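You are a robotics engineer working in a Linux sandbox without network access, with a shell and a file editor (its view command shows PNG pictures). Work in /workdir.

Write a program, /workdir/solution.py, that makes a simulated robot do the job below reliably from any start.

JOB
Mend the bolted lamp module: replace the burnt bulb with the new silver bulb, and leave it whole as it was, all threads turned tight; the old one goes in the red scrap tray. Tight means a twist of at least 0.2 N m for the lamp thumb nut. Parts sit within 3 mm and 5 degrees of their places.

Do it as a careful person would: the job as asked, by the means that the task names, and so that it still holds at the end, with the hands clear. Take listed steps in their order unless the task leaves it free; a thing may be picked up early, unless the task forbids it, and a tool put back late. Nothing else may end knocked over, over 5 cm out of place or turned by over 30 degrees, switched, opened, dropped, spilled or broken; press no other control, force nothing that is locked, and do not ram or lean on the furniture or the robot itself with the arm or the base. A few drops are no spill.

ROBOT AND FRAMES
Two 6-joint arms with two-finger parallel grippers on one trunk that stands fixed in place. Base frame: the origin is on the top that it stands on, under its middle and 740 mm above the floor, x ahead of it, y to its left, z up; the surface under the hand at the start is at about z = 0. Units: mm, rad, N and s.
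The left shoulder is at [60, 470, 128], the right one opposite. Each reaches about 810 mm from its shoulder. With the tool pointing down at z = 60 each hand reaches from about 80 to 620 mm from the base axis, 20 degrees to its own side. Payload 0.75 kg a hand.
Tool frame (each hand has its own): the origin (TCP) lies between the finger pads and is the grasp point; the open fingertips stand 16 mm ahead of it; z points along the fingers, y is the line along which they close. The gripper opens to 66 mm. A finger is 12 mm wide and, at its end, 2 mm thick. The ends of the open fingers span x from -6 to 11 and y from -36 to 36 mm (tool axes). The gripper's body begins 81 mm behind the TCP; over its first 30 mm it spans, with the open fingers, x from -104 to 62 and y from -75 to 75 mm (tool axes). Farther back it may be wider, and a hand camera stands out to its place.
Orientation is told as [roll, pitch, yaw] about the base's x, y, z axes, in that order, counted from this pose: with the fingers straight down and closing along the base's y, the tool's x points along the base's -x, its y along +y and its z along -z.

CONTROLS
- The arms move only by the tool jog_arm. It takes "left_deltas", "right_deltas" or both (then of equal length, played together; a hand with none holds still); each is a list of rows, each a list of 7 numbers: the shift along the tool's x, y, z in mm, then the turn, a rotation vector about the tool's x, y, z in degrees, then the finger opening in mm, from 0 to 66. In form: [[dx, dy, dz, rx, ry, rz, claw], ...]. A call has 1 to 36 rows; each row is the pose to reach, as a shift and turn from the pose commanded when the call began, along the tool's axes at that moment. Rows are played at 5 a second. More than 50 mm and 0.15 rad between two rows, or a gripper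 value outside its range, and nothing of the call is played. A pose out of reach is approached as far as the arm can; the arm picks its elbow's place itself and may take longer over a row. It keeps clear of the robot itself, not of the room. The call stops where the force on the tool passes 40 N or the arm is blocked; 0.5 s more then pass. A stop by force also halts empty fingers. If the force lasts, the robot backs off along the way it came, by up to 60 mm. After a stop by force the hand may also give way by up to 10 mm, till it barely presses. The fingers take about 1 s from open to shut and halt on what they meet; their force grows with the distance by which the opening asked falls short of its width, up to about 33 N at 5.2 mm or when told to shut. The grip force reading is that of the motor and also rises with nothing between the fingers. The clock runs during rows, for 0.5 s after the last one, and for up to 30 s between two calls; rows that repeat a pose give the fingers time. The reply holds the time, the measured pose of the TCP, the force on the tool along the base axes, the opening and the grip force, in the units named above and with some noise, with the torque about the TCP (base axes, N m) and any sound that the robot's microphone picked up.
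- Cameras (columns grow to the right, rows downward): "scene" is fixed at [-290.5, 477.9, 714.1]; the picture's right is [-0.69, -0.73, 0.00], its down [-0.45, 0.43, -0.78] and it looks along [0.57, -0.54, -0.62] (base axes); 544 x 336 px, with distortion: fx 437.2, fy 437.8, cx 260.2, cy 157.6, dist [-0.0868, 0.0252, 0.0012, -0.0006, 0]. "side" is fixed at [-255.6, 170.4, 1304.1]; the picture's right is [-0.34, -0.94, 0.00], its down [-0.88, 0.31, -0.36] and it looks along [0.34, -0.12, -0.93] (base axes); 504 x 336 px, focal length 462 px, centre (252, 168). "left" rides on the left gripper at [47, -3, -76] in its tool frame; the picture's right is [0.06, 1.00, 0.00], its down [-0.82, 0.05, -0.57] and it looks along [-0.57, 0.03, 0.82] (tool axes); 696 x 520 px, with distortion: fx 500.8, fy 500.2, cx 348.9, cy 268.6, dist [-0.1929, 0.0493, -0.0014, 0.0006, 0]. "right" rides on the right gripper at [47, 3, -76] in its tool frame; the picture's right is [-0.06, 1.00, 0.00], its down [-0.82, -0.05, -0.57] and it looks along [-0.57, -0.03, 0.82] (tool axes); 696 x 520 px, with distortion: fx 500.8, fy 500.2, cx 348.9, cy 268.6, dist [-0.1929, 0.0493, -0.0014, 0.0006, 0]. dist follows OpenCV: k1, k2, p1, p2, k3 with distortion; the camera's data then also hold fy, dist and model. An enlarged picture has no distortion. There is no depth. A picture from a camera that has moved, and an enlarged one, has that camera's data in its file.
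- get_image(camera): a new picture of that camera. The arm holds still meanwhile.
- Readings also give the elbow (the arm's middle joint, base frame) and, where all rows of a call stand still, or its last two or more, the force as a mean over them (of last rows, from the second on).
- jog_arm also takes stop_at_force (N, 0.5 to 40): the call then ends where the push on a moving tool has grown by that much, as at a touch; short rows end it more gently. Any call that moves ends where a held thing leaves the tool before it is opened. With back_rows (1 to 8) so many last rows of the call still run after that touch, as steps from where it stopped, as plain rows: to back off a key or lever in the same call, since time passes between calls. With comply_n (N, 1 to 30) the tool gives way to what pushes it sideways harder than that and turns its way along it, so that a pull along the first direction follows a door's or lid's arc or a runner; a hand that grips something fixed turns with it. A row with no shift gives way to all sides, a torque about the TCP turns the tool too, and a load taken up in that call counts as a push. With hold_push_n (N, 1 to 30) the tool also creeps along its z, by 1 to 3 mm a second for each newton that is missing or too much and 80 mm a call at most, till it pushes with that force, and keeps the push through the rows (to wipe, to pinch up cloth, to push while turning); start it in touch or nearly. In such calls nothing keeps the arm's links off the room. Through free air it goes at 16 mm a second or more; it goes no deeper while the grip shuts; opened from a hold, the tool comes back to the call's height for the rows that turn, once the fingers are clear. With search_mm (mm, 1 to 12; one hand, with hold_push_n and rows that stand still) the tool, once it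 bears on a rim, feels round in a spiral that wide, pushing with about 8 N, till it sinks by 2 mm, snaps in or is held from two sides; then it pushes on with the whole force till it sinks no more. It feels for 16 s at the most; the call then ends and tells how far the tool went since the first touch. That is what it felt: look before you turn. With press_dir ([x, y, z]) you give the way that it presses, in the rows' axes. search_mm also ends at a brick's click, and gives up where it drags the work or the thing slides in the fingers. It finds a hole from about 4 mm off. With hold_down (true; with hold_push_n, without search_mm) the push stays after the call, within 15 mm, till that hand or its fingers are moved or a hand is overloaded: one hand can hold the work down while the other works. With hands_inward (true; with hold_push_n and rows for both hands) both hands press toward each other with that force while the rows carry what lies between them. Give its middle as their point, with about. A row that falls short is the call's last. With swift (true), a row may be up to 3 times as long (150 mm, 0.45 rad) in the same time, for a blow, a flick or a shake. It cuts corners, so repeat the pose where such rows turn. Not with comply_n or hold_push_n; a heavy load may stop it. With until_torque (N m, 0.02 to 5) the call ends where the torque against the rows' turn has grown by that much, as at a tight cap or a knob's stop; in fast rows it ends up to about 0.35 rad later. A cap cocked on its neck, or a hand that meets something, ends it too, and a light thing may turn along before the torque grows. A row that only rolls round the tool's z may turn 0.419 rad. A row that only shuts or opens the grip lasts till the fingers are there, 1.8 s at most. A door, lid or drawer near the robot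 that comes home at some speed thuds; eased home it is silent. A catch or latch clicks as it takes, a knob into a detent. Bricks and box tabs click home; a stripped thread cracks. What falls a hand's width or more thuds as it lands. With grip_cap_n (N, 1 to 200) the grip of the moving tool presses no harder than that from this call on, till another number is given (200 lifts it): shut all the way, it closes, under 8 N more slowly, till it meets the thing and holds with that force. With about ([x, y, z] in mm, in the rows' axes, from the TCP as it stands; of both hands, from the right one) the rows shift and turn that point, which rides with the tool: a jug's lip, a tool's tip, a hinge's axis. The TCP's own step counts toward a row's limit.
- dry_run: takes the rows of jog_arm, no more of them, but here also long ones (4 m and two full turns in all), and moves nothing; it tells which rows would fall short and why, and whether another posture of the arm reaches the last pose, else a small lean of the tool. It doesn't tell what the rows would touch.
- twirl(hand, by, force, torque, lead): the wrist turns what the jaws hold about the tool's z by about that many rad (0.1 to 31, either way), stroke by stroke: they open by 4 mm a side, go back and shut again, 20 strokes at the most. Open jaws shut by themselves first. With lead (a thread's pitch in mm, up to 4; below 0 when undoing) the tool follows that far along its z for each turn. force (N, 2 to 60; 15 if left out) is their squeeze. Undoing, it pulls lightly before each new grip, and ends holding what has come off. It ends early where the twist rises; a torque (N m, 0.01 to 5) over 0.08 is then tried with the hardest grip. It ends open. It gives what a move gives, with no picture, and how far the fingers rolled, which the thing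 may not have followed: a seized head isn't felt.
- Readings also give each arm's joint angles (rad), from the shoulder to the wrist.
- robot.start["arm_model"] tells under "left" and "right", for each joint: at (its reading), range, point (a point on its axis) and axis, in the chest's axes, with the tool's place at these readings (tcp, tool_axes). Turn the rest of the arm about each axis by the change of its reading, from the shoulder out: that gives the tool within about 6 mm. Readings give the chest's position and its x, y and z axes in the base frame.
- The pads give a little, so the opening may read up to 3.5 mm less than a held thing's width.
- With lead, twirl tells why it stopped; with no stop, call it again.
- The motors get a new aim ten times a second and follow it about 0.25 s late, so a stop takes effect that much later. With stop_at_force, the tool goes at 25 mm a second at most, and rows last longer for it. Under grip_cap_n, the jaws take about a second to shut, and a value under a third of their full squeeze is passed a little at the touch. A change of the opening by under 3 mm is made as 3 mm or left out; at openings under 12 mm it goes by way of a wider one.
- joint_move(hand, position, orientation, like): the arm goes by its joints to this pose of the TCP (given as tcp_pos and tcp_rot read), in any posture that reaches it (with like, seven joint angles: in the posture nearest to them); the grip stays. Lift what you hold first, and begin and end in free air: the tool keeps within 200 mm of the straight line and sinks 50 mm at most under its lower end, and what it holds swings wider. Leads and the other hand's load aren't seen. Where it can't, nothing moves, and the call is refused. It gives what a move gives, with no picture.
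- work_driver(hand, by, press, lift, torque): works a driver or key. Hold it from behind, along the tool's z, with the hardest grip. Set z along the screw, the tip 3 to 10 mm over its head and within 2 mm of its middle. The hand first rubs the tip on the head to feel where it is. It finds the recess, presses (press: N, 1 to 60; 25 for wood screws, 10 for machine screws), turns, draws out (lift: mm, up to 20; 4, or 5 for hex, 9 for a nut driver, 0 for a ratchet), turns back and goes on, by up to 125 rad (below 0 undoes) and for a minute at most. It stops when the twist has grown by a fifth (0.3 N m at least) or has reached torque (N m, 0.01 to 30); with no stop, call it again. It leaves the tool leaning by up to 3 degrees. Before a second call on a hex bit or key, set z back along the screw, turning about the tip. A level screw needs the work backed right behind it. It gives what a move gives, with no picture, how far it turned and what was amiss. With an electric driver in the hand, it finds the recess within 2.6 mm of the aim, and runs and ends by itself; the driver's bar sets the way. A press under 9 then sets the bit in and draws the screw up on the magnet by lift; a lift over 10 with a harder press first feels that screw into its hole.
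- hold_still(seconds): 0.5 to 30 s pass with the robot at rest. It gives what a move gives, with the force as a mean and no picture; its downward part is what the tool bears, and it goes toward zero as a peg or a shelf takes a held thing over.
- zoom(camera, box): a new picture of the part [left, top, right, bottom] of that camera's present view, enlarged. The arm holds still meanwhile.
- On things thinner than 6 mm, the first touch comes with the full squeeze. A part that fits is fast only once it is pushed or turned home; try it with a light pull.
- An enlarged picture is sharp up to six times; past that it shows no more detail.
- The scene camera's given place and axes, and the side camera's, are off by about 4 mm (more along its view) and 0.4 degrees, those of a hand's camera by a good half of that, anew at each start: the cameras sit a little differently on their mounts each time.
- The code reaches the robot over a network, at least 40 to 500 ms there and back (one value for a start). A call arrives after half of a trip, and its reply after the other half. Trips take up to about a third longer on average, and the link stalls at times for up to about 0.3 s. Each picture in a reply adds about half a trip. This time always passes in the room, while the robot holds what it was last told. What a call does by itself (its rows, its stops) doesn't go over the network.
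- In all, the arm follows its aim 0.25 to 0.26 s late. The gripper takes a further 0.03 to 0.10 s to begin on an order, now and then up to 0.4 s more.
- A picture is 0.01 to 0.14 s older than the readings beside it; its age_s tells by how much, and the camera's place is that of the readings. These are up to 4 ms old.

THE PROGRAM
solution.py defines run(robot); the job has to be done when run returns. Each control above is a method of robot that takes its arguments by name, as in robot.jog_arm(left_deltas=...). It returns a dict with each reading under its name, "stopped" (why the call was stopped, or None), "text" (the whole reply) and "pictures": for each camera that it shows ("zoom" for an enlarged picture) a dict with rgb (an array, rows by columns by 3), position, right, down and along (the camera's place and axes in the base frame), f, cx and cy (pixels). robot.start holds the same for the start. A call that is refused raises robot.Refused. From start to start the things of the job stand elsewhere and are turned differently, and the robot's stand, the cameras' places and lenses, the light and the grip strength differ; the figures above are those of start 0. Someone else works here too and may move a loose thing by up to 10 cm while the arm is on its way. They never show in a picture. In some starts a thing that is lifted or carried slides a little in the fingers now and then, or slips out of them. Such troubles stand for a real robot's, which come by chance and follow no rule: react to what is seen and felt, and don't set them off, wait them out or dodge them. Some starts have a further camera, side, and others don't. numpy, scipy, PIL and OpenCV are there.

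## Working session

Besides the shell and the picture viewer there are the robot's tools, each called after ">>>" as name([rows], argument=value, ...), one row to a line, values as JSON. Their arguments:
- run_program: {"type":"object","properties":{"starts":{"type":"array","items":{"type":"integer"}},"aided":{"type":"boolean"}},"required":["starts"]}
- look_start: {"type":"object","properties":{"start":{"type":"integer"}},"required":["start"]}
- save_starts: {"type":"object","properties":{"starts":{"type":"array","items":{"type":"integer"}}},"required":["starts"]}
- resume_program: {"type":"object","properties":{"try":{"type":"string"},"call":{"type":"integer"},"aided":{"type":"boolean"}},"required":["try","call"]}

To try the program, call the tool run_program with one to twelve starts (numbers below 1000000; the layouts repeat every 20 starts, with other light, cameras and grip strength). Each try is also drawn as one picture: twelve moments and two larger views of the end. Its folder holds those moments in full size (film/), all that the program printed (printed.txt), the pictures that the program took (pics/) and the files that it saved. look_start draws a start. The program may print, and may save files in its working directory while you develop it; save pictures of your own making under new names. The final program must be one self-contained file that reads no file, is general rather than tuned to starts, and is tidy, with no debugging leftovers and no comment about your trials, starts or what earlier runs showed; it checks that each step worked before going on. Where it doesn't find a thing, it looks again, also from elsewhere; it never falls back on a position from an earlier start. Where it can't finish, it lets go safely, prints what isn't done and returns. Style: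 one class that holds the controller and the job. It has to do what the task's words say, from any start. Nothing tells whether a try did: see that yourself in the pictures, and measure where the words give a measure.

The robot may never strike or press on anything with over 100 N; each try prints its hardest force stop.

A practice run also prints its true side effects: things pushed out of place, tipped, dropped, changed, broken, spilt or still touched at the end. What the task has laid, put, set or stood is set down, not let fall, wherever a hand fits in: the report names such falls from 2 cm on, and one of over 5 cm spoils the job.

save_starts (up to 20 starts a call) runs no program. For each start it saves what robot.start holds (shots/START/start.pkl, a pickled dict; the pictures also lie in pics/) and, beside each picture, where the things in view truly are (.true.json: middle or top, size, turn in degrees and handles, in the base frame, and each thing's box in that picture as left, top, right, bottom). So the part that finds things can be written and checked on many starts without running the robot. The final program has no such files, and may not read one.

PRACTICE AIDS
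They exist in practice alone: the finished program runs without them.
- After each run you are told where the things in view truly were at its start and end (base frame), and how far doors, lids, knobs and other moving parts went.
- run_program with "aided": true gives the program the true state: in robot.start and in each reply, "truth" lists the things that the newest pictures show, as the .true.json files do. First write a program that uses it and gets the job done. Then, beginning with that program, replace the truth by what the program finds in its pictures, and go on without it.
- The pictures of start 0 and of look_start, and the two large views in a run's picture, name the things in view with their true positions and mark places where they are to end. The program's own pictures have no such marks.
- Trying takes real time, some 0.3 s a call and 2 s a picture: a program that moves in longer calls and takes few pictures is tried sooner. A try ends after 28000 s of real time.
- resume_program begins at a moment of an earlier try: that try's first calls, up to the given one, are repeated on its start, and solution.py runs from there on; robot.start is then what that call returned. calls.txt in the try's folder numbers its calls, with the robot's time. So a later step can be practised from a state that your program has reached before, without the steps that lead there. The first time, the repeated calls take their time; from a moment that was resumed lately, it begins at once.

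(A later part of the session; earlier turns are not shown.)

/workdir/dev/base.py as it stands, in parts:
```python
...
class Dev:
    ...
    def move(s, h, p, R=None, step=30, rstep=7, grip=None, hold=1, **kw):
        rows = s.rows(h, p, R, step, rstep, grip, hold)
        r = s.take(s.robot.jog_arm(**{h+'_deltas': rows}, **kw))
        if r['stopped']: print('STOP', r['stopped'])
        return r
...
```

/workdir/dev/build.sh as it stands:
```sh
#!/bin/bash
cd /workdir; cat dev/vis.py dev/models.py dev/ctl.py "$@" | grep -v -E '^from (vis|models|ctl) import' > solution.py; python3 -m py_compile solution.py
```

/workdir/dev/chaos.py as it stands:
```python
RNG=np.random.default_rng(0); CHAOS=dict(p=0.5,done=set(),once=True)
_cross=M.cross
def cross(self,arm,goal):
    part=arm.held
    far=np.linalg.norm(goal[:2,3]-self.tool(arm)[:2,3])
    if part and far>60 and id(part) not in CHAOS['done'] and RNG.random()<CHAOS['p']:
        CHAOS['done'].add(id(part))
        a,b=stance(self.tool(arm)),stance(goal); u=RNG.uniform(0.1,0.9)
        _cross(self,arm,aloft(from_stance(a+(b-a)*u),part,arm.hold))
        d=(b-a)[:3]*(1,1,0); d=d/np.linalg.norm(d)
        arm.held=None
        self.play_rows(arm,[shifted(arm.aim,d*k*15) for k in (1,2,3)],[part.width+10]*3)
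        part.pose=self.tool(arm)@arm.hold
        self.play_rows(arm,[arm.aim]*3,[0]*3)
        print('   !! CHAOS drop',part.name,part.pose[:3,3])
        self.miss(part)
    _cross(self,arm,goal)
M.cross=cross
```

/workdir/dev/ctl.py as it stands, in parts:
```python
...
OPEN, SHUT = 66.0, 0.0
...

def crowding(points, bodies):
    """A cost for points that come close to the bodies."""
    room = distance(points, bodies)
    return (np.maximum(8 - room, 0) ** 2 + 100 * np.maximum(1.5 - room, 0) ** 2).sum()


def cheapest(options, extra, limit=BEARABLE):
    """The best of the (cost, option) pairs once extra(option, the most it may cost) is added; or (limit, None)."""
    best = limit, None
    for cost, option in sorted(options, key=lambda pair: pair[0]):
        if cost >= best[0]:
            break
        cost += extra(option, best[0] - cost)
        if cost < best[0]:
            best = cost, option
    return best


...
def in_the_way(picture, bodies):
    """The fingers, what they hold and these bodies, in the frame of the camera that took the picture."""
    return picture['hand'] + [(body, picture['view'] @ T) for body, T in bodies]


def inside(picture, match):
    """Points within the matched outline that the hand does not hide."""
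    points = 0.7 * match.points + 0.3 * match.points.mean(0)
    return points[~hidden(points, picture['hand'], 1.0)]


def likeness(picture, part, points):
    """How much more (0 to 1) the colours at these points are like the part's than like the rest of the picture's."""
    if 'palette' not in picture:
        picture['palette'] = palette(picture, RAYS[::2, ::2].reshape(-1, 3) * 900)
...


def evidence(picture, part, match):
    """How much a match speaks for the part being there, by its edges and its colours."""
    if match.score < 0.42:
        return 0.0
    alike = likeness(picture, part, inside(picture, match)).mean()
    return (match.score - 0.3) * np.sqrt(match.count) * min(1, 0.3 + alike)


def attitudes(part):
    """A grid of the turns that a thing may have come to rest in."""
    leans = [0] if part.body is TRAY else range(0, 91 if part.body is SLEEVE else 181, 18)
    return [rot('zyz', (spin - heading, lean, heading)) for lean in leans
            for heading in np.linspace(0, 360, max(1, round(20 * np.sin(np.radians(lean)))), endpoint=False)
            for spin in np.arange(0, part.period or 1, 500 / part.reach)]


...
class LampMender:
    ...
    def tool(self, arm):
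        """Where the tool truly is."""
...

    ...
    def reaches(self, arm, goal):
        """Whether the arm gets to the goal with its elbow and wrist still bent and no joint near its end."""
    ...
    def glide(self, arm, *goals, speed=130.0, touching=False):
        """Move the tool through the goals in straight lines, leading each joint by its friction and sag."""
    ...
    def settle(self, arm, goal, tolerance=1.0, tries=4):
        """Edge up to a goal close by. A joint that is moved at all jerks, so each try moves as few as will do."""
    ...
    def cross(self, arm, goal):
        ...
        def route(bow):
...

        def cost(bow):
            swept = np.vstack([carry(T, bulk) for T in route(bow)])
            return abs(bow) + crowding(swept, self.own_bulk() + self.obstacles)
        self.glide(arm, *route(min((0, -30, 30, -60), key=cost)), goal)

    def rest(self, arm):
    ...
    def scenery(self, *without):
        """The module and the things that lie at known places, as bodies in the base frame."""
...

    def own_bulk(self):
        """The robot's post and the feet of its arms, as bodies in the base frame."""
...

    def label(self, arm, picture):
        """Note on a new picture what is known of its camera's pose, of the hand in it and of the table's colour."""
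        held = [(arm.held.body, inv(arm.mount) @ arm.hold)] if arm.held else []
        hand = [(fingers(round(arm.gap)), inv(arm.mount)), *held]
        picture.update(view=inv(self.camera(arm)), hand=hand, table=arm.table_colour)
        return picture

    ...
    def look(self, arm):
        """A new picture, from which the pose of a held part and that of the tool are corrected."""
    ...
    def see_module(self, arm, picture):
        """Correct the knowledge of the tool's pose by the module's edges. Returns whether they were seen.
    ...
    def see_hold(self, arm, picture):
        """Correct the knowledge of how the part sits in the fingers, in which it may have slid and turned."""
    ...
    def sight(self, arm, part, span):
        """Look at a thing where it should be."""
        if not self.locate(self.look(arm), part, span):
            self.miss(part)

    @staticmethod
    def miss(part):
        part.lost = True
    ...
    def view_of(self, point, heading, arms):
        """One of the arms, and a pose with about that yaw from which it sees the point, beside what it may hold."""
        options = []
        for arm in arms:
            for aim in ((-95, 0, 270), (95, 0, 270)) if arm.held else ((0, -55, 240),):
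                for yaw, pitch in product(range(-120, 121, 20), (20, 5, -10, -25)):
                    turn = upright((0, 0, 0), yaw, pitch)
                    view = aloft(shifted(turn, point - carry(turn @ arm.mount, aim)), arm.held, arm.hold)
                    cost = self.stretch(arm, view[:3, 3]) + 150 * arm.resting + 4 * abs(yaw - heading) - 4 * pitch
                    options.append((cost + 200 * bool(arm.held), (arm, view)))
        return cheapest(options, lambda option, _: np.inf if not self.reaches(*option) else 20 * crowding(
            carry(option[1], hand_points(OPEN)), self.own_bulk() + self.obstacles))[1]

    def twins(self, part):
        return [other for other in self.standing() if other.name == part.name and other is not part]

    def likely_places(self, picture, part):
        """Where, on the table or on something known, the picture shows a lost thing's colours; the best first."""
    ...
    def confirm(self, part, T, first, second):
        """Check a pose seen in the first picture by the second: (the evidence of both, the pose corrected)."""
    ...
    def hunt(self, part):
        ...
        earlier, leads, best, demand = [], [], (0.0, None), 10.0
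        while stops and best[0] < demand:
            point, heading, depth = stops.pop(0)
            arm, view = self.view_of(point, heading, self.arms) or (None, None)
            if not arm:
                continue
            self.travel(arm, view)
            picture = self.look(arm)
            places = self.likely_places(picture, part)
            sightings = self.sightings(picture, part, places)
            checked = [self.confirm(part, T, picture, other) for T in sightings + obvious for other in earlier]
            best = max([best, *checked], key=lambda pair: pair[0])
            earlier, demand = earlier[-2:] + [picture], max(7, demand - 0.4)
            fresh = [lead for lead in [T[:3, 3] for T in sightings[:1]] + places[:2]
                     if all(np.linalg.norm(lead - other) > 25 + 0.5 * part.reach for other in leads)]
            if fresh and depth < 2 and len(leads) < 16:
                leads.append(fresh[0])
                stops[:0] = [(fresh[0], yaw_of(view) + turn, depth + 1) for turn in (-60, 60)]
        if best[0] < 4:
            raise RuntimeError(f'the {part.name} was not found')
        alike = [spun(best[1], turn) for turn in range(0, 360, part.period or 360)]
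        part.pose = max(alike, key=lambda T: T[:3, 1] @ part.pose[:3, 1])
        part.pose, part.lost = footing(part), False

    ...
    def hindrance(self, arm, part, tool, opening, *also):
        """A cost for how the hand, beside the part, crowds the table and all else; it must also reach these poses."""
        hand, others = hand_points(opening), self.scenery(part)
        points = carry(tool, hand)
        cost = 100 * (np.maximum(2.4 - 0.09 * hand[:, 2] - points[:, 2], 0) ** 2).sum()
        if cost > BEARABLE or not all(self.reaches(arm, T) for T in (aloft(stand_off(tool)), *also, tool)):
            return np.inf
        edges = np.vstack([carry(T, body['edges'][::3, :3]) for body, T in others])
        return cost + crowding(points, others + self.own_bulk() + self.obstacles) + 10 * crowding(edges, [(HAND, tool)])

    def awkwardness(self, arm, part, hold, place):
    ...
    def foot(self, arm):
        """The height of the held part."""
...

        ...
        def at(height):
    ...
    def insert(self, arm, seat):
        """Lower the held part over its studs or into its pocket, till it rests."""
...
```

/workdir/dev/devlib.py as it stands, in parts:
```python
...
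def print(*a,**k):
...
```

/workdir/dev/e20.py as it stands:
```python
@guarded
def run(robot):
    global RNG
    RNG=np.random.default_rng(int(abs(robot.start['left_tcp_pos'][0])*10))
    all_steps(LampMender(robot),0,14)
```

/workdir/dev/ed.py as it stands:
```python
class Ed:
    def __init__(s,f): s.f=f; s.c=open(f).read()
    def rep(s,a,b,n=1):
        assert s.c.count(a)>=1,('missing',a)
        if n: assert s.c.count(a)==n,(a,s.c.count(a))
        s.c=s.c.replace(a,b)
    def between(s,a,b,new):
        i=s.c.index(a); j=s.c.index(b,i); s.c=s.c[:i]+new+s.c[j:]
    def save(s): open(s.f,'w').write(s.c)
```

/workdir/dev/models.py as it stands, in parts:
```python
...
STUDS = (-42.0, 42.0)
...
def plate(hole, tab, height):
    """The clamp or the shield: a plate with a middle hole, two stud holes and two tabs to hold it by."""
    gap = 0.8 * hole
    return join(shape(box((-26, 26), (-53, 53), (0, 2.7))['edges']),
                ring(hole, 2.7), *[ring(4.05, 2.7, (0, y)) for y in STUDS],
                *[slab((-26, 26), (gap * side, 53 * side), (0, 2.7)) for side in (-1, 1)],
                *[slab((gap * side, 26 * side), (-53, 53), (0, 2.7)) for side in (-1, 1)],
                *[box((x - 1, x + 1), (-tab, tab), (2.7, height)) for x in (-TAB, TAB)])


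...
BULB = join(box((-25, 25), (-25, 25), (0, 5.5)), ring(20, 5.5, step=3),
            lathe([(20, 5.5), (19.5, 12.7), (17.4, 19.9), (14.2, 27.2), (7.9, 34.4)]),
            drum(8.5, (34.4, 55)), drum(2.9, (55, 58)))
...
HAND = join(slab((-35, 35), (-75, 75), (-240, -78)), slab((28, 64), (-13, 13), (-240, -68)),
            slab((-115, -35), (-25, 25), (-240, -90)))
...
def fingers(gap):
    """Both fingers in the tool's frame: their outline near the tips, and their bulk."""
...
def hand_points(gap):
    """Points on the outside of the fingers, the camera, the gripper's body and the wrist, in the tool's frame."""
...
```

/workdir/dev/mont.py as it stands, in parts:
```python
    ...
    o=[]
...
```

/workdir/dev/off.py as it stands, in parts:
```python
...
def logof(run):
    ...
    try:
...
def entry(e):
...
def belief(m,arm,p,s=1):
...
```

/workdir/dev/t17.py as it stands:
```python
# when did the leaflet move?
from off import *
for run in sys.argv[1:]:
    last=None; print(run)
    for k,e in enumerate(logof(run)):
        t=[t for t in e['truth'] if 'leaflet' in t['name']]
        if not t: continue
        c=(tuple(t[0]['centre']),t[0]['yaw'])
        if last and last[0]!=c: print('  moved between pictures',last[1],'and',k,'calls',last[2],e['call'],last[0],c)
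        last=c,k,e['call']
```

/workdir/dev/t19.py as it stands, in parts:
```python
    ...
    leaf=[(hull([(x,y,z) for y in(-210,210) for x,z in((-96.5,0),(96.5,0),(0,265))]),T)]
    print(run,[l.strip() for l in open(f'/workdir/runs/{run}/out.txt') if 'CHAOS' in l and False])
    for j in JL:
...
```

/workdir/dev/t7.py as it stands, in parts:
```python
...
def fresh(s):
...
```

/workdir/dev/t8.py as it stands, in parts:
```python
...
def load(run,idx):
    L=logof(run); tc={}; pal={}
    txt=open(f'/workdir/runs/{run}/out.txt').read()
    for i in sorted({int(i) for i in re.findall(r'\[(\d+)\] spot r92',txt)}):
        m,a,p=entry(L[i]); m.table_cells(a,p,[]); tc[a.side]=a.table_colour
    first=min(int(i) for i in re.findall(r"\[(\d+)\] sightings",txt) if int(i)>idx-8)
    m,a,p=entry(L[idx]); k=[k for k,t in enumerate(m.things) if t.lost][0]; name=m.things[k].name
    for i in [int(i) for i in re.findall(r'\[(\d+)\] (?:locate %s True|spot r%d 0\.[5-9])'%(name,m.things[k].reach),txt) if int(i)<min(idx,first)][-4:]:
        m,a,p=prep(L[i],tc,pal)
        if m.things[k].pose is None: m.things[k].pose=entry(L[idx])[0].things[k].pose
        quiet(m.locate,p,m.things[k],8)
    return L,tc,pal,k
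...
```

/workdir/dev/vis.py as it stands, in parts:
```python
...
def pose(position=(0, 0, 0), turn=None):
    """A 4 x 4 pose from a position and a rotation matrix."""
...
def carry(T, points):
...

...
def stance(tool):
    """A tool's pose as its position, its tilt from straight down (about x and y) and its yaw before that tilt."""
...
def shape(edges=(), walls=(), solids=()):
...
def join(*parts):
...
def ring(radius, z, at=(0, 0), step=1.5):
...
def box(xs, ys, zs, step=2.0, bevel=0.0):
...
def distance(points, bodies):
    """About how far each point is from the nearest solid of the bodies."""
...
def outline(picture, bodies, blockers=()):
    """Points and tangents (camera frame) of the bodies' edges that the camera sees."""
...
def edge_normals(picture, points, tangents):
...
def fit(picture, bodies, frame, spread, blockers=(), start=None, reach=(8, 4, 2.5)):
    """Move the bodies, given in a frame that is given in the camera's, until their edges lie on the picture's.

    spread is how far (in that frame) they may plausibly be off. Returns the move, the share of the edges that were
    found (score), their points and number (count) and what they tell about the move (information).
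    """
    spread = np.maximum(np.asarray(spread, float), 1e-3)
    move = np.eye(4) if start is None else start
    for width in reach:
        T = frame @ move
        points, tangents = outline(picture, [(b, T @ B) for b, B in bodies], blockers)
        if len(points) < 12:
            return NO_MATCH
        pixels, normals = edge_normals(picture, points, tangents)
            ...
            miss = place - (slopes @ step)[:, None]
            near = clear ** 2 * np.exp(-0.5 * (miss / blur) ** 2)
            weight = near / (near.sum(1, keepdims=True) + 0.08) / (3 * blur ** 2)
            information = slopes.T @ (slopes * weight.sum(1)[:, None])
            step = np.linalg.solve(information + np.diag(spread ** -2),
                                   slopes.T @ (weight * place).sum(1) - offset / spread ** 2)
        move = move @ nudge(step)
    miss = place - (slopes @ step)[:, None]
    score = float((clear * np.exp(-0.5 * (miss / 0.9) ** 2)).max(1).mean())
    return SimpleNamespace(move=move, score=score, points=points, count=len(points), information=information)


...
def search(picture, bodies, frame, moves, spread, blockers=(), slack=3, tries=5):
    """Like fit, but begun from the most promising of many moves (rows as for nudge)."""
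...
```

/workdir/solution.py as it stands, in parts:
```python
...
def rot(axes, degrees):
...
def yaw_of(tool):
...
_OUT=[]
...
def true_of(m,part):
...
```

```bash
cd /workdir/dev; cat > t22.py <<'EOF'
from off import *
np.set_printoptions(precision=1)
L=logof('035_start502'); m,a,p=entry(L[106]); m.see_module(a,p); p=m.label(a,p); part=m.new_bulb
T=part.attempts[-1][1]; print(stance(T), 'view',stance(m.tool(a)))
JL=pickle.load(open('/workdir/runs/035_start502/jl.pkl','rb'))
h=hand_points(36)
for back in (0,10,20,30,45,60):
    pts=carry(T@pose((0,0,-back)),h)
    print(back,'table',pts[:,2].min().round(1),[(n,distance(pts,b).min().round(1),h[distance(pts,b).argmin()].round()) for n,b in (('scen',m.scenery(part)),('own',[(BULB,part.pose)]),('bulk',m.own_bulk()))])
e=np.vstack([carry(B,b['edges'][:,:3]) for b,B in m.scenery(part)])
for back in (0,10,20,30): print('edges vs fingers',distance(e,[(fingers(36),T@pose((0,0,-back)))]).min().round(1),'HAND',distance(e,[(HAND,T@pose((0,0,-back)))]).min().round(1))
m2,a2,p2=entry(L[107])
cv2.imwrite('/workdir/view/m.png',np.hstack([belief(m,a,p),belief(m2,a2,p2)]))
EOF
python3 t22.py | cut -c1-300; sed -n 407,411p ../runs/035_start502/calls.txt; grep -n -B3 -A3 "out of reach" ../runs/035_start502/out.txt | grep -v -E " module |sightings" | cut -c1-220
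```

```text
  [-1] module 0.70/641 [-0.4  0.3  0.3  0.2 -0.2 -0.1]
[234.8  68.   22.5  19.5   0.9  45.2] view [225.5  23.  119.9  18.6   0.8  45.3]
0 table 0.7 [('scen', np.float64(1.6), array([ 12., -25.,   4.])), ('own', np.float64(11.1), array([  8., -20.,  16.])), ('bulk', np.float64(119.9), array([  25.,   75., -100.]))]
10 table 10.1 [('scen', np.float64(-0.9), array([ -6., -25.,   4.])), ('own', np.float64(11.8), array([ -2., -20.,  16.])), ('bulk', np.float64(119.4), array([  25.,   75., -100.]))]
20 table 19.6 [('scen', np.float64(-3.2), array([ -4., -22.,  10.])), ('own', np.float64(16.4), array([ -2., -20.,  16.])), ('bulk', np.float64(118.9), array([  25.,   75., -100.]))]
30 table 29.0 [('scen', np.float64(0.3), array([ -2., -20.,  16.])), ('own', np.float64(23.4), array([-2., 20., 16.])), ('bulk', np.float64(118.4), array([  25.,   75., -100.]))]
45 table 43.1 [('scen', np.float64(12.1), array([  8., -20.,  16.])), ('own', np.float64(28.2), array([ -8., -28.,  -2.])), ('bulk', np.float64(117.6), array([  25.,   75., -100.]))]
60 table 57.3 [('scen', np.float64(26.2), array([  8., -20.,  16.])), ('own', np.float64(32.4), array([ -4., -22.,  10.])), ('bulk', np.float64(126.6), array([  25.,   75., -100.]))]
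edges vs fingers -6.0 HAND 23.9
edges vs fingers -4.1 HAND 33.9
edges vs fingers -2.3 HAND 43.9
edges vs fingers -0.6 HAND 51.5
407 1175.3 s jog_arm
408 1175.5 s get_image
409 1179.2 s jog_arm
410 1183.1 s jog_arm
411 1183.3 s get_image
718-  [204] hold 0.41/178 wide 0.41/178 [ 0.07  0.01 -0.15 -0.04 -0.06 -0.04] mine [142.4 -60.9  25.2] yaw -4 lean 90.0 true [134.0, -71.0, 26.0] 88.0 90
720-  touch [ 0.24  0.36 -0.83 -0.08 -0.2  -0.26] [2.6, -9.3, -0.7]
721:   !! call 697 right hand out of reach, approached as far as the arm can: row 7 (row 7: the arm would meet the robot's body; short by 6.0 mm and 0.0 rad)
722:   !! call 698 right hand out of reach, approached as far as the arm can: row 1 (row 1: the arm would meet the robot's body; short by 7.0 mm and 0.017 rad)
723-  touch [ 19.12  -1.45 -19.02   0.13  -0.04   0.1 ] [1.3, 1.7, -7.9]
724-   !! SETBACK the arm cannot get there
725-== checkpoint install thumb nut call 698 t 1912.4
--
735-== checkpoint insert call 708 t 1932.8
736-  [208] hold 0.68/122 wide 0.68/122 [-0.08  0.07  0.11 -0.06 -0.23  0.06] mine [159.3  68.5 115.4] yaw 14 lean 0.6 true [147.0, 58.0, 116.0] 154.0 1
738:   !! call 711 right hand out of reach, approached as far as the arm can: row 3 (row 3: the arm would meet the robot's body; short by 5.0 mm and 0.0 rad)
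739-  touch [-0.76  1.05  6.36  0.53  0.14  0.21] [2.8, -18.3, -3.6]
740-   !! SETBACK the arm cannot get there
741-== checkpoint install thumb nut call 712 t 1942.6
```

View /workdir/view/m.png

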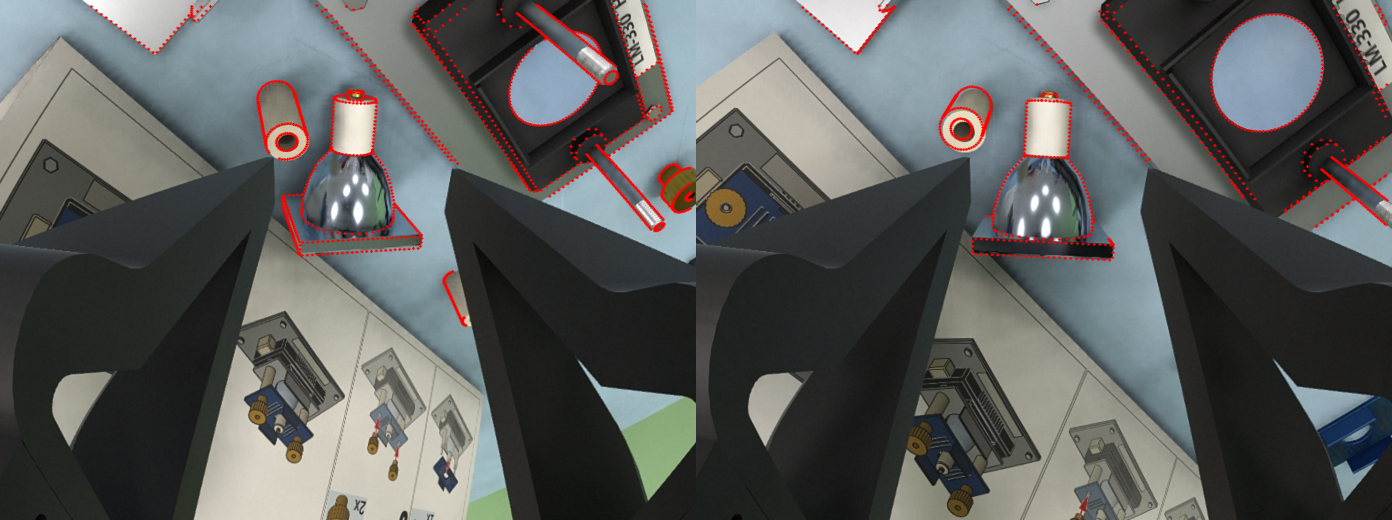

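```bash
cd /workdir; for f in vis models ctl; do cp dev/$f.py dev/old/${f}_035.py; done; cat > /tmp/p4.py <<'EOF'
import sys; sys.path.insert(0,'/workdir/dev')
from ed import Ed
e=Ed('/workdir/dev/vis.py')
e.rep("""    spread is how far (in that frame) they may plausibly be off. Returns the move, the share of the edges that were
    found (score), their points and number (count) and what they tell about the move (information).
""","""    spread is how far (in that frame) they may plausibly be off. Returns the move; the edges' points, pixels, normals
    and count; how clearly each was found, and the mean of that (score); and their information about the move.
""")
e.rep("""    score = float((clear * np.exp(-0.5 * (miss / 0.9) ** 2)).max(1).mean())
    return SimpleNamespace(move=move, score=score, points=points, count=len(points), information=information)
""","""    found = (clear * np.exp(-0.5 * (miss / 0.9) ** 2)).max(1)
    return SimpleNamespace(move=move, points=points, pixels=pixels, normals=normals, count=len(points),
                           found=found, score=found.mean(), information=information)
""")
e.save()

e=Ed('/workdir/dev/models.py')
e.rep("""    gap = 0.8 * hole
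    return join(shape(box((-26, 26), (-53, 53), (0, 2.7))['edges']),
                ring(hole, 2.7), *[ring(4.05, 2.7, (0, y)) for y in STUDS],
""","""    gap, under = 0.8 * hole, ring(hole, 0)['edges']
    return join(shape(box((-26, 26), (-53, 53), (0, 2.7))['edges']),
                ring(hole, 2.7), shape(under[np.abs(under[:, :2]).max(1) > gap + 1.5]),
                *[ring(4.05, z, (0, y)) for y in STUDS for z in (0, 2.7)],
""")
e.save()

e=Ed('/workdir/dev/ctl.py')
e.between('''def crowding(''','''def cheapest(''','''def crowding(points, bodies, wanted=8.0):
    """A cost for points that have less room than wanted round the bodies; a high one for those that touch them."""
    room = distance(points, bodies) if bodies else np.inf
    return (np.maximum(wanted - room, 0) ** 2 + 100 * np.maximum(1.5 - room, 0) ** 2).sum()


''')
e.between('''def evidence(''','''def attitudes(''','''def evidence(picture, part, match):
    """How much a match speaks for the part being there, by its colours and by the edges that nothing else explains."""
    if match.score < 0.42:
        return 0.0
    pixels, normals = picture['known']
    apart = match.pixels[:, None] - pixels
    explained = ((np.abs((apart * normals).sum(2)) < 2) & (np.abs(apart).max(2) < 7)
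                 & (np.abs(match.normals @ normals.T) > 0.97)).any(1)
    edges, alike = match.found[~explained], likeness(picture, part, inside(picture, match))
    return (edges - 0.3).sum() / np.sqrt(len(edges) + 1) * min(1, 0.3 + alike.sum() / (len(alike) + 1))


''')
e.rep("""            places = self.likely_places(picture, part)
            sightings = self.sightings(picture, part, places)
            checked = [self.confirm(part, T, picture, other) for T in sightings + obvious for other in earlier]
            best = max([best, *checked], key=lambda pair: pair[0])
            earlier, demand = earlier[-2:] + [picture], max(7, demand - 0.4)
""","""            picture['known'] = edge_normals(picture, *outline(picture, in_the_way(picture, self.scenery(part))))
            places = self.likely_places(picture, part)
            sightings = self.sightings(picture, part, places)
            for other, former in earlier:
                best = max([best, *[self.confirm(part, T, picture, other) for T in sightings + obvious],
                            *[self.confirm(part, T, other, picture) for T in former]], key=lambda pair: pair[0])
            earlier, demand = earlier[-2:] + [(picture, sightings[:2])], max(7, demand - 0.4)
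""")
# keep well clear of obstacles on the way and when looking
e.rep("""            swept = np.vstack([carry(T, bulk) for T in route(bow)])
            return abs(bow) + crowding(swept, self.own_bulk() + self.obstacles)
        self.glide(arm, *route(min((0, -30, 30, -60), key=cost)), goal)
""","""            return abs(bow) + self.nearness(np.vstack([carry(T, bulk) for T in route(bow)]))
        self.glide(arm, *route(min((0, -30, 30, -60, -90), key=cost)), goal)
""")
e.rep('''    def label(self, arm, picture):''','''    def nearness(self, points):
        """A cost for points of a passing hand that come near the robot itself or an obstacle."""
        return crowding(points, self.own_bulk()) + crowding(points, self.obstacles, 25)

    def label(self, arm, picture):''')
e.between("""        return cheapest(options, lambda option, _: np.inf if not self.reaches(*option)""","""    def twins(""","""
        def extra(option, _):
            return 20 * self.nearness(carry(option[1], hand_points(OPEN))) if self.reaches(*option) else np.inf
        return cheapest(options, extra)[1]

""")
e.rep("""        return cost + crowding(points, others + self.own_bulk() + self.obstacles) + 10 * crowding(edges, [(HAND, tool)])
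""","""        return (cost + crowding(points, others + self.own_bulk() + self.obstacles)
                + 10 * crowding(edges, [(HAND, tool)]) + crowding(edges, [(fingers(opening), tool)], 0))
""")
# a part that is held up above the ledge
e.rep("""            self.look(arm)
            self.settle(arm, at(ledge + 2), 0.45, 8)
""","""            self.look(arm)
            if self.foot(arm) > ledge + 7:
                break
            self.settle(arm, at(ledge + 2), 0.45, 8)
""")
e.save()
e=Ed('/workdir/dev/chaos.py')
e.rep("        part.pose=self.tool(arm)@arm.hold\n","        part.pose=self.tool(arm)@arm.hold; part.fell=True\n")
e.save()
EOF
python3 /tmp/p4.py; dev/build.sh; awk 'length>120' solution.py; cd dev; cat > t23.py <<'EOF'
# replay the pictures of logged hunts through the present scoring
from off import *
from off import _OUT
import io,re,builtins,time
np.set_printoptions(precision=0)
_OUT[0]=io.StringIO(); pr=builtins.print
for run in sys.argv[2:]:
    L=logof(run); lines=open(f'/workdir/runs/{run}/out.txt').read().split('\n'); hunts=[]
    for l in lines:
        if 'RECOVER' in l: hunts.append([l[22:].split(' call')[0],[],0]); on=True
        elif hunts and ' sightings ' in l: hunts[-1][1].append(int(re.search(r'\[(\d+)\]',l).group(1)))
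        elif hunts and ' confirm ' in l: hunts[-1][2]=max(hunts[-1][2],float(l.split()[2]))
    for name,ks,old in hunts:
        if not re.search(sys.argv[1],name): continue
        earlier=[]; best=(0,None); hist=[]; t=time.process_time()
        for k in ks[:4]:
            m,a,p=entry(L[k]); 
            if a.held: m.see_hold(a,p)
            m.see_module(a,m.label(a,p)); p=m.label(a,p); part=[x for x in m.things if x.lost][0]
            p['known']=edge_normals(p,*outline(p,in_the_way(p,m.scenery(part))))
            S=m.sightings(p,part,m.likely_places(p,part))
            for o,f in earlier: best=max([best,*[m.confirm(part,T,p,o) for T in S],*[m.confirm(part,T,o,p) for T in f]],key=lambda x:x[0])
            earlier=earlier[-2:]+[(p,S[:2])]; hist.append(f'{best[0]:.1f}@{S[0][:3,3] if S else None}')
        if best[1] is not None: part.pose=best[1]
        pr(run,name,'pics',len(ks),'old',old,'new',*hist,true_of(m,part),f'{time.process_time()-t:.0f}s',flush=True)
EOF
(timeout 560 python3 t23.py 'clamp' 035_start513 > /tmp/a.txt 2>&1 &  timeout 560 python3 t23.py 'nut|sleeve|bulb$' 035_start502 035_start513 > /tmp/b.txt 2>&1; wait); cat /tmp/a.txt /tmp/b.txt | cut -c1-280
```

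```text
035_start513 bulb clamp pics 3 old 11.6 new 0.0@[228. 165.  -3.] 0.0@[228. 164.  -3.] 0.0@[90. 95. 70.] mine [278. 158. 107.] yaw 49 lean 0.1 true [217.0, 164.0, 9.0] -49.0 0 135s
035_start513 bulb clamp pics 3 old 9.1 new 0.0@[243.  72.  59.] 0.0@[227. 164.   1.] 0.0@[117.  94.  55.] mine [149.  67.  26.] yaw 83 lean 158.9 true [217.0, 164.0, 9.0] -49.0 0 207s
035_start502 thumb nut pics 3 old 11.0 new 0.0@[130. 231.  -0.] 0.0@[128. 232.  -2.] 11.0@[128. 234.  -4.] mine [128. 232.   9.] yaw 0 lean 2.2 true [114.0, 222.0, 11.0] -15.0 0 9s
035_start502 burnt bulb pics 6 old 8.0 new 0.0@None 5.3@[238. -28.  19.] 6.5@[233. -21.  29.] 8.5@[235. -21.  28.] mine [256. -11.  16.] yaw 9 lean 117.5 true [247.0, -19.0, 20.0] 100.0 117 17s
035_start502 burnt bulb pics 4 old 8.8 new 0.0@[ 296. -177.   19.] 0.0@[ 296. -176.   21.] 0.0@[ 297. -177.   21.] 8.7@[ 296. -177.   22.] mine [ 314. -196.   12.] yaw -138 lean 108.8 true [309.0, -203.0, 17.0] -46.0 108 12s
035_start502 new bulb pics 7 old 7.3 new 0.0@[268. 102.  24.] 0.0@[272. 105.  28.] 5.6@[268. 102.  25.] 6.9@[268. 102.  25.] mine [248.  84.  16.] yaw 42 lean 107.7 true [236.0, 76.0, 17.0] -46.0 108 40s
035_start502 new bulb pics 8 old 7.1 new 0.0@[117. 319.  21.] 0.0@[116. 319.  23.] 6.7@[116. 320.  22.] 6.7@[117. 319.  25.] mine [ 98. 300.  12.] yaw 45 lean 107.8 true [81.0, 289.0, 17.0] -43.0 108 49s
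035_start502 spacer sleeve pics 2 old 10.3 new 0.0@[278. 184.   5.] 10.3@[249. 172.   6.] mine [263. 178.   6.] yaw 22 lean 90.1 true [249.0, 170.0, 7.0] -67.0 90 6s
035_start502 spacer sleeve pics 6 old 10.6 new 0.0@[ 97. 304.   6.] 0.0@[122. 325.   6.] 0.0@[122. 324.   5.] 0.0@[ 97. 304.   6.] mine [108. 314.   7.] yaw -140 lean 90.1 true [92.0, 303.0, 7.0] -48.0 90 8s
035_start502 spacer sleeve pics 6 old 11.8 new 0.0@[109. 337.   7.] 0.0@[102. 306.   6.] 0.0@[109. 337.   9.] 0.0@[101. 306.   5.] mine [104. 321.   7.] yaw 76 lean 90.2 true [88.0, 310.0, 7.0] -12.0 90 8s
035_start502 thumb nut pics 3 old 9.4 new 0.0@[105. -75.  20.] 9.5@[104. -73. -11.] 9.5@[105. -74.  21.]  6s
035_start513 thumb nut pics 2 old 11.8 new 0.0@[187. 160.   5.] 11.6@[186. 160.   5.] mine [180. 168.  10.] yaw -24 lean 64.0 true [169.0, 167.0, 11.0] -92.0 63 8s
035_start513 thumb nut pics 4 old 10.1 new 0.0@[159. 207.  12.] 0.0@[159. 206.  13.] 0.0@[159. 207.  12.] 10.5@[159. 206.  11.] mine [151. 213.  11.] yaw -42 lean 90.1 true [139.0, 212.0, 12.0] -131.0 90 9s
035_start513 spacer sleeve pics 6 old 11.6 new 0.0@[191.  96.   6.] 0.0@[177.  67.   7.] 0.0@[190.  96.   7.] 0.0@[191.  96.   6.] mine [217.  84. 120.] yaw -27 lean 1.2 true [174.0, 80.0, 7.0] -23.0 90 14s
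035_start513 spacer sleeve pics 2 old 10.9 new 0.0@[244. 124.   4.] 10.9@[242. 123.   6.] mine [235. 108.   6.] yaw 66 lean 90.3 true [225.0, 108.0, 7.0] -24.0 90 6s
035_start513 new bulb pics 2 old 10.2 new 0.0@[153. 258.  -1.] 10.2@[153. 258.  -0.] mine [153. 258.  27.] yaw 41 lean 0.0 true [140.0, 256.0, 28.0] -48.0 0 18s
035_start513 spacer sleeve pics 4 old 11.6 new 0.0@[194.  67.  -2.] 0.0@[196.  67.  -1.] 0.0@[199.  59.  -7.] 11.6@[195.  67.  -6.] mine [195.  67.  11.] yaw 0 lean 0.4 true [184.0, 66.0, 16.0] -130.0 0 13s
035_start513 spacer sleeve pics 2 old 11.5 new 0.0@[124.  20.  32.] 11.0@[125.  18.  31.] mine [124.  20.  48.] yaw -0 lean 0.1 true [115.0, 17.0, 49.0] -102.0 0 7s
```

```bash
cd /workdir; cat > /tmp/p5.py <<'EOF'
import sys; sys.path.insert(0,'/workdir/dev')
from ed import Ed
e=Ed('/workdir/dev/ctl.py')
e.rep("""                stops[:0] = [(fresh[0], yaw_of(view) + turn, depth + 1) for turn in (-60, 60)]
""","""                stops[:0] = [(fresh[0] - 60 * rot('z', yaw)[:, 0], yaw, depth + 1)
                             for yaw in (yaw_of(view) - 60, yaw_of(view) + 60)]
""")
e.save()
EOF
python3 /tmp/p5.py; dev/build.sh; awk 'length>120' solution.py; dev/build.sh dev/devlib.py dev/chaos.py dev/e20.py; grep -n "fell=True" solution.py
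```

```text
1871:        part.pose=self.tool(arm)@arm.hold; part.fell=True
```

>>> run_program(starts=[504,513,517,605,610,618], aided=true)

```text
start 504: the program ran to its end; ended at 1583 s after 687 calls; force stops 0; side effects: none; picture: runs/036_start504/film.png
truly, at the start (base frame, mm): new silver bulb middle [159.0, 174.0, 28.0], turned 161.0 degrees; bulb clamp middle [150.0, 0.0, 39.0], turned -90.0 degrees; heat shield middle [150.0, 0.0, 72.0], turned -90.0 degrees; spacer sleeve middle [150.0, -42.0, 49.0], turned -90.0 degrees; lamp thumb nut middle [150.0, 42.0, 79.0], turned -90.0 degrees; lamp thumb nut middle [150.0, -42.0, 79.0], turned -90.0 degrees; burnt bulb middle [150.0, 0.0, 52.0], turned -90.0 degrees; red scrap tray top [170.0, -290.0, 4.0], turned -90.0 degrees; lamp module leaflet middle [446.0, 36.0, 133.0], turned -94.0 degrees; red scrap tray middle [170.0, -290.0, 18.0], turned -90.0 degrees
truly, at the end (base frame, mm): new silver bulb middle [150.0, 0.0, 52.0], turned 180.0 degrees; bulb clamp middle [150.0, 0.0, 39.0], turned -91.0 degrees; heat shield middle [150.0, 0.0, 73.0], turned -90.0 degrees; spacer sleeve middle [150.0, -41.0, 49.0], turned -16.0 degrees; lamp thumb nut middle [273.0, 36.0, 11.0], turned 8.0 degrees; lamp thumb nut middle [150.0, -42.0, 85.0], turned 127.0 degrees; burnt bulb middle [169.0, -292.0, 32.0], turned 15.0 degrees; red scrap tray top [170.0, -290.0, 4.0], turned -90.0 degrees; red scrap tray middle [170.0, -290.0, 18.0], turned -90.0 degrees; lamp module leaflet middle [446.0, 36.0, 133.0], turned -94.0 degrees

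start 513: the program ran to its end; ended at 1176 s after 504 calls; force stops 0; side effects: none; picture: runs/036_start513/film.png
truly, at the start (base frame, mm): new silver bulb middle [191.0, 192.0, 28.0], turned -39.0 degrees; bulb clamp middle [100.0, 50.0, 39.0], turned -90.0 degrees; heat shield middle [100.0, 50.0, 72.0], turned -90.0 degrees; spacer sleeve middle [100.0, 92.0, 49.0], turned -90.0 degrees; lamp thumb nut middle [100.0, 92.0, 79.0], turned -90.0 degrees; lamp thumb nut middle [100.0, 8.0, 79.0], turned -90.0 degrees; burnt bulb middle [100.0, 50.0, 52.0], turned -90.0 degrees; red scrap tray top [120.0, -240.0, 4.0], turned -90.0 degrees; lamp module leaflet middle [381.0, -83.0, 133.0], turned -80.0 degrees; red scrap tray middle [120.0, -240.0, 18.0], turned -90.0 degrees
truly, at the end (base frame, mm): new silver bulb middle [100.0, 50.0, 52.0], turned 0.0 degrees; bulb clamp middle [100.0, 49.0, 39.0], turned -90.0 degrees; heat shield middle [100.0, 49.0, 73.0], turned -90.0 degrees; spacer sleeve middle [100.0, 91.0, 49.0], turned -126.0 degrees; lamp thumb nut middle [97.0, 213.0, 11.0], turned 6.0 degrees; lamp thumb nut middle [100.0, 8.0, 85.0], turned -170.0 degrees; burnt bulb middle [120.0, -240.0, 32.0], turned -90.0 degrees; red scrap tray top [120.0, -240.0, 4.0], turned -90.0 degrees; red scrap tray middle [120.0, -240.0, 18.0], turned -90.0 degrees; lamp module leaflet middle [383.0, -85.0, 133.0], turned -81.0 degrees

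start 517: the program ran to its end; ended at 1950 s after 911 calls; force stops 0; side effects: none; picture: runs/036_start517/film.png
truly, at the start (base frame, mm): new silver bulb middle [174.0, 248.0, 28.0], turned -119.0 degrees; bulb clamp middle [150.0, 100.0, 39.0], turned -90.0 degrees; heat shield middle [150.0, 100.0, 72.0], turned -90.0 degrees; spacer sleeve middle [150.0, 58.0, 49.0], turned -90.0 degrees; lamp thumb nut middle [150.0, 142.0, 79.0], turned -90.0 degrees; lamp thumb nut middle [150.0, 58.0, 79.0], turned -90.0 degrees; burnt bulb middle [150.0, 100.0, 52.0], turned -90.0 degrees; red scrap tray top [170.0, -190.0, 4.0], turned -90.0 degrees; red scrap tray middle [170.0, -190.0, 18.0], turned -90.0 degrees; lamp module leaflet middle [443.0, -26.0, 133.0], turned -93.0 degrees
truly, at the end (base frame, mm): new silver bulb middle [150.0, 100.0, 52.0], turned -90.0 degrees; bulb clamp middle [150.0, 100.0, 39.0], turned -89.0 degrees; heat shield middle [151.0, 99.0, 73.0], turned -90.0 degrees; spacer sleeve middle [150.0, 141.0, 49.0], turned -112.0 degrees; spacer sleeve middle [150.0, 58.0, 49.0], turned 115.0 degrees; lamp thumb nut middle [269.0, 147.0, 11.0], turned -36.0 degrees; lamp thumb nut middle [150.0, 58.0, 85.0], turned -38.0 degrees; burnt bulb middle [170.0, -190.0, 32.0], turned -105.0 degrees; red scrap tray top [170.0, -190.0, 4.0], turned -90.0 degrees; red scrap tray middle [170.0, -190.0, 18.0], turned -90.0 degrees; lamp module leaflet middle [443.0, -26.0, 133.0], turned -93.0 degrees

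start 605: the program ran to its end; ended at 1976 s after 750 calls; force stops 1, the hardest at 52 N; side effects: lr nut is still touched; picture: runs/036_start605/film.png
truly, at the start (base frame, mm): new silver bulb middle [196.0, 240.0, 28.0], turned 157.0 degrees; bulb clamp middle [150.0, 100.0, 39.0], turned -90.0 degrees; heat shield middle [150.0, 100.0, 72.0], turned -90.0 degrees; spacer sleeve middle [150.0, 58.0, 49.0], turned -90.0 degrees; lamp thumb nut middle [150.0, 142.0, 79.0], turned -90.0 degrees; lamp thumb nut middle [150.0, 58.0, 79.0], turned -90.0 degrees; burnt bulb middle [150.0, 100.0, 52.0], turned -90.0 degrees; red scrap tray top [170.0, -190.0, 4.0], turned -90.0 degrees; lamp module leaflet middle [389.0, 139.0, 133.0], turned -104.0 degrees; red scrap tray middle [170.0, -190.0, 18.0], turned -90.0 degrees
truly, at the end (base frame, mm): new silver bulb middle [150.0, 100.0, 52.0], turned 180.0 degrees; bulb clamp middle [149.0, 101.0, 39.0], turned -90.0 degrees; heat shield middle [150.0, 99.0, 73.0], turned -90.0 degrees; spacer sleeve middle [150.0, 141.0, 49.0], turned 17.0 degrees; spacer sleeve middle [150.0, 58.0, 49.0], turned -87.0 degrees; lamp thumb nut middle [114.0, 312.0, 11.0], turned -126.0 degrees; lamp thumb nut middle [139.0, -59.0, 109.0], turned -79.0 degrees; burnt bulb middle [170.0, -191.0, 32.0], turned 120.0 degrees; red scrap tray top [170.0, -190.0, 4.0], turned -90.0 degrees; red scrap tray middle [170.0, -190.0, 18.0], turned -90.0 degrees; lamp module leaflet middle [389.0, 139.0, 133.0], turned -104.0 degrees
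EXC TypeError 'NoneType' object is not subscriptable

start 610: the program ran to its end; ended at 1261 s after 535 calls; force stops 0; side effects: none; picture: runs/036_start610/film.png
truly, at the start (base frame, mm): new silver bulb middle [276.0, 194.0, 28.0], turned -163.0 degrees; bulb clamp middle [200.0, 50.0, 39.0], turned -90.0 degrees; heat shield middle [200.0, 50.0, 72.0], turned -90.0 degrees; spacer sleeve middle [200.0, 8.0, 49.0], turned -90.0 degrees; lamp thumb nut middle [200.0, 92.0, 79.0], turned -90.0 degrees; lamp thumb nut middle [200.0, 8.0, 79.0], turned -90.0 degrees; burnt bulb middle [200.0, 50.0, 52.0], turned -90.0 degrees; red scrap tray top [220.0, -240.0, 4.0], turned -90.0 degrees; lamp module leaflet middle [479.0, 2.0, 133.0], turned -88.0 degrees; red scrap tray middle [220.0, -240.0, 18.0], turned -90.0 degrees
truly, at the end (base frame, mm): new silver bulb middle [200.0, 50.0, 52.0], turned 0.0 degrees; bulb clamp middle [201.0, 50.0, 39.0], turned -90.0 degrees; heat shield middle [201.0, 49.0, 73.0], turned -90.0 degrees; spacer sleeve middle [200.0, 8.0, 49.0], turned -61.0 degrees; lamp thumb nut middle [200.0, 92.0, 85.0], turned 44.0 degrees; lamp thumb nut middle [109.0, 9.0, 11.0], turned -11.0 degrees; burnt bulb middle [220.0, -241.0, 32.0], turned -90.0 degrees; red scrap tray top [220.0, -240.0, 4.0], turned -90.0 degrees; red scrap tray middle [220.0, -240.0, 18.0], turned -90.0 degrees

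start 618: the program ran to its end; ended at 1451 s after 644 calls; force stops 0; side effects: none; picture: runs/036_start618/film.png
truly, at the start (base frame, mm): new silver bulb middle [231.0, 305.0, 28.0], turned -62.0 degrees; bulb clamp middle [250.0, 150.0, 39.0], turned -90.0 degrees; heat shield middle [250.0, 150.0, 72.0], turned -90.0 degrees; spacer sleeve middle [250.0, 192.0, 49.0], turned -90.0 degrees; lamp thumb nut middle [250.0, 192.0, 79.0], turned -90.0 degrees; lamp thumb nut middle [250.0, 108.0, 79.0], turned -90.0 degrees; burnt bulb middle [250.0, 150.0, 52.0], turned -90.0 degrees; red scrap tray top [270.0, -140.0, 4.0], turned -90.0 degrees; red scrap tray middle [270.0, -140.0, 18.0], turned -90.0 degrees; lamp module leaflet middle [537.0, 169.0, 133.0], turned -88.0 degrees
truly, at the end (base frame, mm): new silver bulb middle [250.0, 150.0, 52.0], turned 90.0 degrees; bulb clamp middle [250.0, 149.0, 39.0], turned -90.0 degrees; heat shield middle [251.0, 150.0, 73.0], turned -90.0 degrees; spacer sleeve middle [250.0, 193.0, 49.0], turned -150.0 degrees; lamp thumb nut middle [367.0, 192.0, 11.0], turned -3.0 degrees; lamp thumb nut middle [250.0, 108.0, 85.0], turned -34.0 degrees; burnt bulb middle [268.0, -119.0, 32.0], turned -135.0 degrees; red scrap tray top [270.0, -140.0, 4.0], turned -90.0 degrees; red scrap tray middle [270.0, -140.0, 18.0], turned -90.0 degrees; lamp module leaflet middle [537.0, 169.0, 133.0], turned -88.0 degrees
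```

```bash
cd /workdir; tail -75 runs/036_start605/out.txt | grep -v -E " module |sightings" | cut -c1-220; echo ----; grep -n -B8 -A4 "passed its limit" runs/036_start605/out.txt | grep -v -E " module |sightings" | cut -c1-200; cd dev; python3 t17.py 036_start513; grep -n CHAOS ../runs/036_start513/out.txt
```

```text
  [198] locate thumb nut True 0.69/193 [-0.2   1.23  0.15  0.23 -0.36 -0.  ] 
  [199] locate thumb nut True 0.61/164 [-0.39  0.28 -0.27 -0.42  0.34  0.  ] 
  touch [1.07 0.73 1.72 0.37 0.12 0.02] [-4.2, -7.3, -4.1]
  [200] hold 0.61/145 wide 0.62/144 [ 0.    0.01 -0.4   0.28  0.34  0.27] mine [129.8 -36.1 108.6] yaw -13 lean 179.3 true [125.0, -48.0, 108.0] -88.0 179
  free_place 1.5s [144.   -48.    22.    13.68 179.48  -0.  ]
  [201] hold 0.60/145 wide 0.60/145 [-0.02  0.02  0.02  0.15 -0.03  0.14] mine [143.3 -48.  109.1] yaw -9 lean 179.6 true [139.0, -60.0, 109.0] -83.0 179
 set_down [144. -48.  22.] lean 180 [148.43 -48.86  15.16   9.29  43.44 -11.22]
  [202] hold 0.59/146 wide 0.58/145 [-0.02  0.01  0.02  0.08 -0.06  0.08] mine [142.  -47.4  21.9] yaw -9 lean 179.6 true [138.0, -59.0, 22.0] -83.0 179
  touch [ 1.01 -0.51 -1.83 -0.1  -0.08  0.12] [-1.2, -0.9, -0.4]
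   !! SETBACK the thumb nut is not where it should be
== checkpoint RECOVER thumb nut call 735 t 1925.8
  [204] confirm 8.7 0.63/152 [143. -48.  21.] lean 179
  [204] confirm 8.6 0.61/151 [143. -48.  21.] lean 179
  [204] confirm 8.6 0.62/153 [143. -48.  21.] lean 179
  [205] confirm 9.0 0.62/151 [143. -48.  21.] lean 179
  [205] confirm 8.9 0.62/153 [143. -48.  21.] lean 179
  [205] confirm 10.0 0.65/193 [143. -49.  18.] lean 179
  [205] confirm 5.3 0.55/113 [144. -52.  -6.] lean 19
  [205] confirm 10.0 0.65/190 [143. -49.  18.] lean 179
  [205] confirm 10.0 0.67/187 [142. -50.  19.] lean 179
  [205] confirm 10.0 0.68/186 [142. -50.  19.] lean 179
== checkpoint install thumb nut call 742 t 1950.1
  plan 0.6s right
 reach right thumb nut [148.76 -49.95  14.73   8.    44.79 -10.53] pitch 135
  [206] locate thumb nut True 0.69/191 [-0.22  1.06  0.12  0.3  -0.3   0.  ] mine [143.  -47.8  11.3] yaw 120 lean 179.7 true [138.0, -60.0, 11.0] -83.0 180
  [207] locate thumb nut True 0.62/171 [ 0.1   0.12  0.12 -0.25  0.15  0.  ] mine [143.1 -47.8  11.4] yaw 120 lean 179.6 true [138.0, -60.0, 11.0] -83.0 180
  touch [ 0.26 -0.38  1.69  0.42 -0.06  0.24] [-2.3, -5.4, -3.1]
  [208] hold 0.59/150 wide 0.60/149 [-0.49  0.03 -0.53  0.21  0.16  0.2 ] mine [143.6 -47.3 108.4] yaw 120 lean 179.2 true [139.0, -59.0, 108.0] -79.0 179
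Traceback (most recent call last):
  File "solution.py", line 1842, in run
    try: f(robot)
         ~^^^^^^^
  File "solution.py", line 1881, in run
    all_steps(LampMender(robot),0,14)
    ~~~~~~~~~^^^^^^^^^^^^^^^^^^^^^^^^
  File "solution.py", line 1856, in all_steps
    m.step_number=k; m.see_through(st[k][1],st[k][2])
                     ~~~~~~~~~~~~~^^^^^^^^^^^^^^^^^^^
  File "solution.py", line 1705, in see_through
    return step(part)
  File "solution.py", line 1765, in g
    r=f(self,*a,**k)
  File "solution.py", line 1668, in install
    arm, seat = self.fetch(part)
                ~~~~~~~~~~^^^^^^
  File "solution.py", line 1478, in fetch
    self.park(arm)
    ~~~~~~~~~^^^^^
  File "solution.py", line 1459, in park
    place = self.free_place(arm)
  File "solution.py", line 1766, in g
    if after: after(self,r,s,*a,**k)
              ~~~~~^^^^^^^^^^^^^^^^^
  File "solution.py", line 1828, in <lambda>
    wrap('free_place',lambda m,r,s,*a: print(f'  free_place {_time.process_time()-s:.1f}s',unnudge(r)),lambda *a:_time.process_time())
                                                                                           ~~~~~~~^^^
  File "solution.py", line 42, in unnudge
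    return np.r_[T[:3, 3], Rotation.from_matrix(T[:3, :3]).as_rotvec(degrees=True)]
                 ~^^^^^^^
TypeError: 'NoneType' object is not subscriptable

MEM 336 MB cpu 357
----
82-   !! call 130 left hand out of reach, approached as far as the arm can: row 13 (row 13: the arm would meet the robot's body; short by 15.0 mm and 0.0 rad)
83-  touch [ 0.6   2.53  4.15  0.66 -0.76 -0.27] [0.4, 2.5, -4.2]
84-   !! SETBACK the arm cannot get there
85-== checkpoint put_aside thumb nut call 131 t 314.6
86-  plan 0.2s left
87- reach left thumb nut [ 265.81  354.91   18.11  -53.02   12.8  -103.9 ] pitch 125
89-  [23] locate thumb nut True 0.72/163 [-2.12 -0.88 -2.85 -0.07 -0.12 -0.41] mine [262.2 347.7  12.6] yaw -173 lean 179.4 true [244.0, 338.0, 11.0] 158.0 180
90:   !! call 134 stopped: stopped in row 8 (left hand): the force on the tool passed its limit at 52 N (the readings are from after the stop); the commanded pose is now the measured one
91-   !! SETBACK the arm was stopped on its way
92-== checkpoint put_aside thumb nut call 134 t 321.7
93-  plan 0.4s left
94- reach left thumb nut [ 266.7   356.35   17.59  -48.34   25.17 -117.87] pitch 125
036_start513
  moved between pictures 66 and 67 calls 290 296 ((381.0, -83.0, 133.0), -80.0) ((383.0, -85.0, 133.0), -81.0)
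45:   !! CHAOS drop thumb nut [107.79 159.82  98.77]
130:   !! CHAOS drop heat shield [192.   174.9   97.19]
172:   !! CHAOS drop spacer sleeve [217.63  84.09 104.37]
238:   !! CHAOS drop bulb clamp [279.74 155.22  97.38]
367:   !! CHAOS drop spacer sleeve [ 87.48  -3.78 109.26]
```

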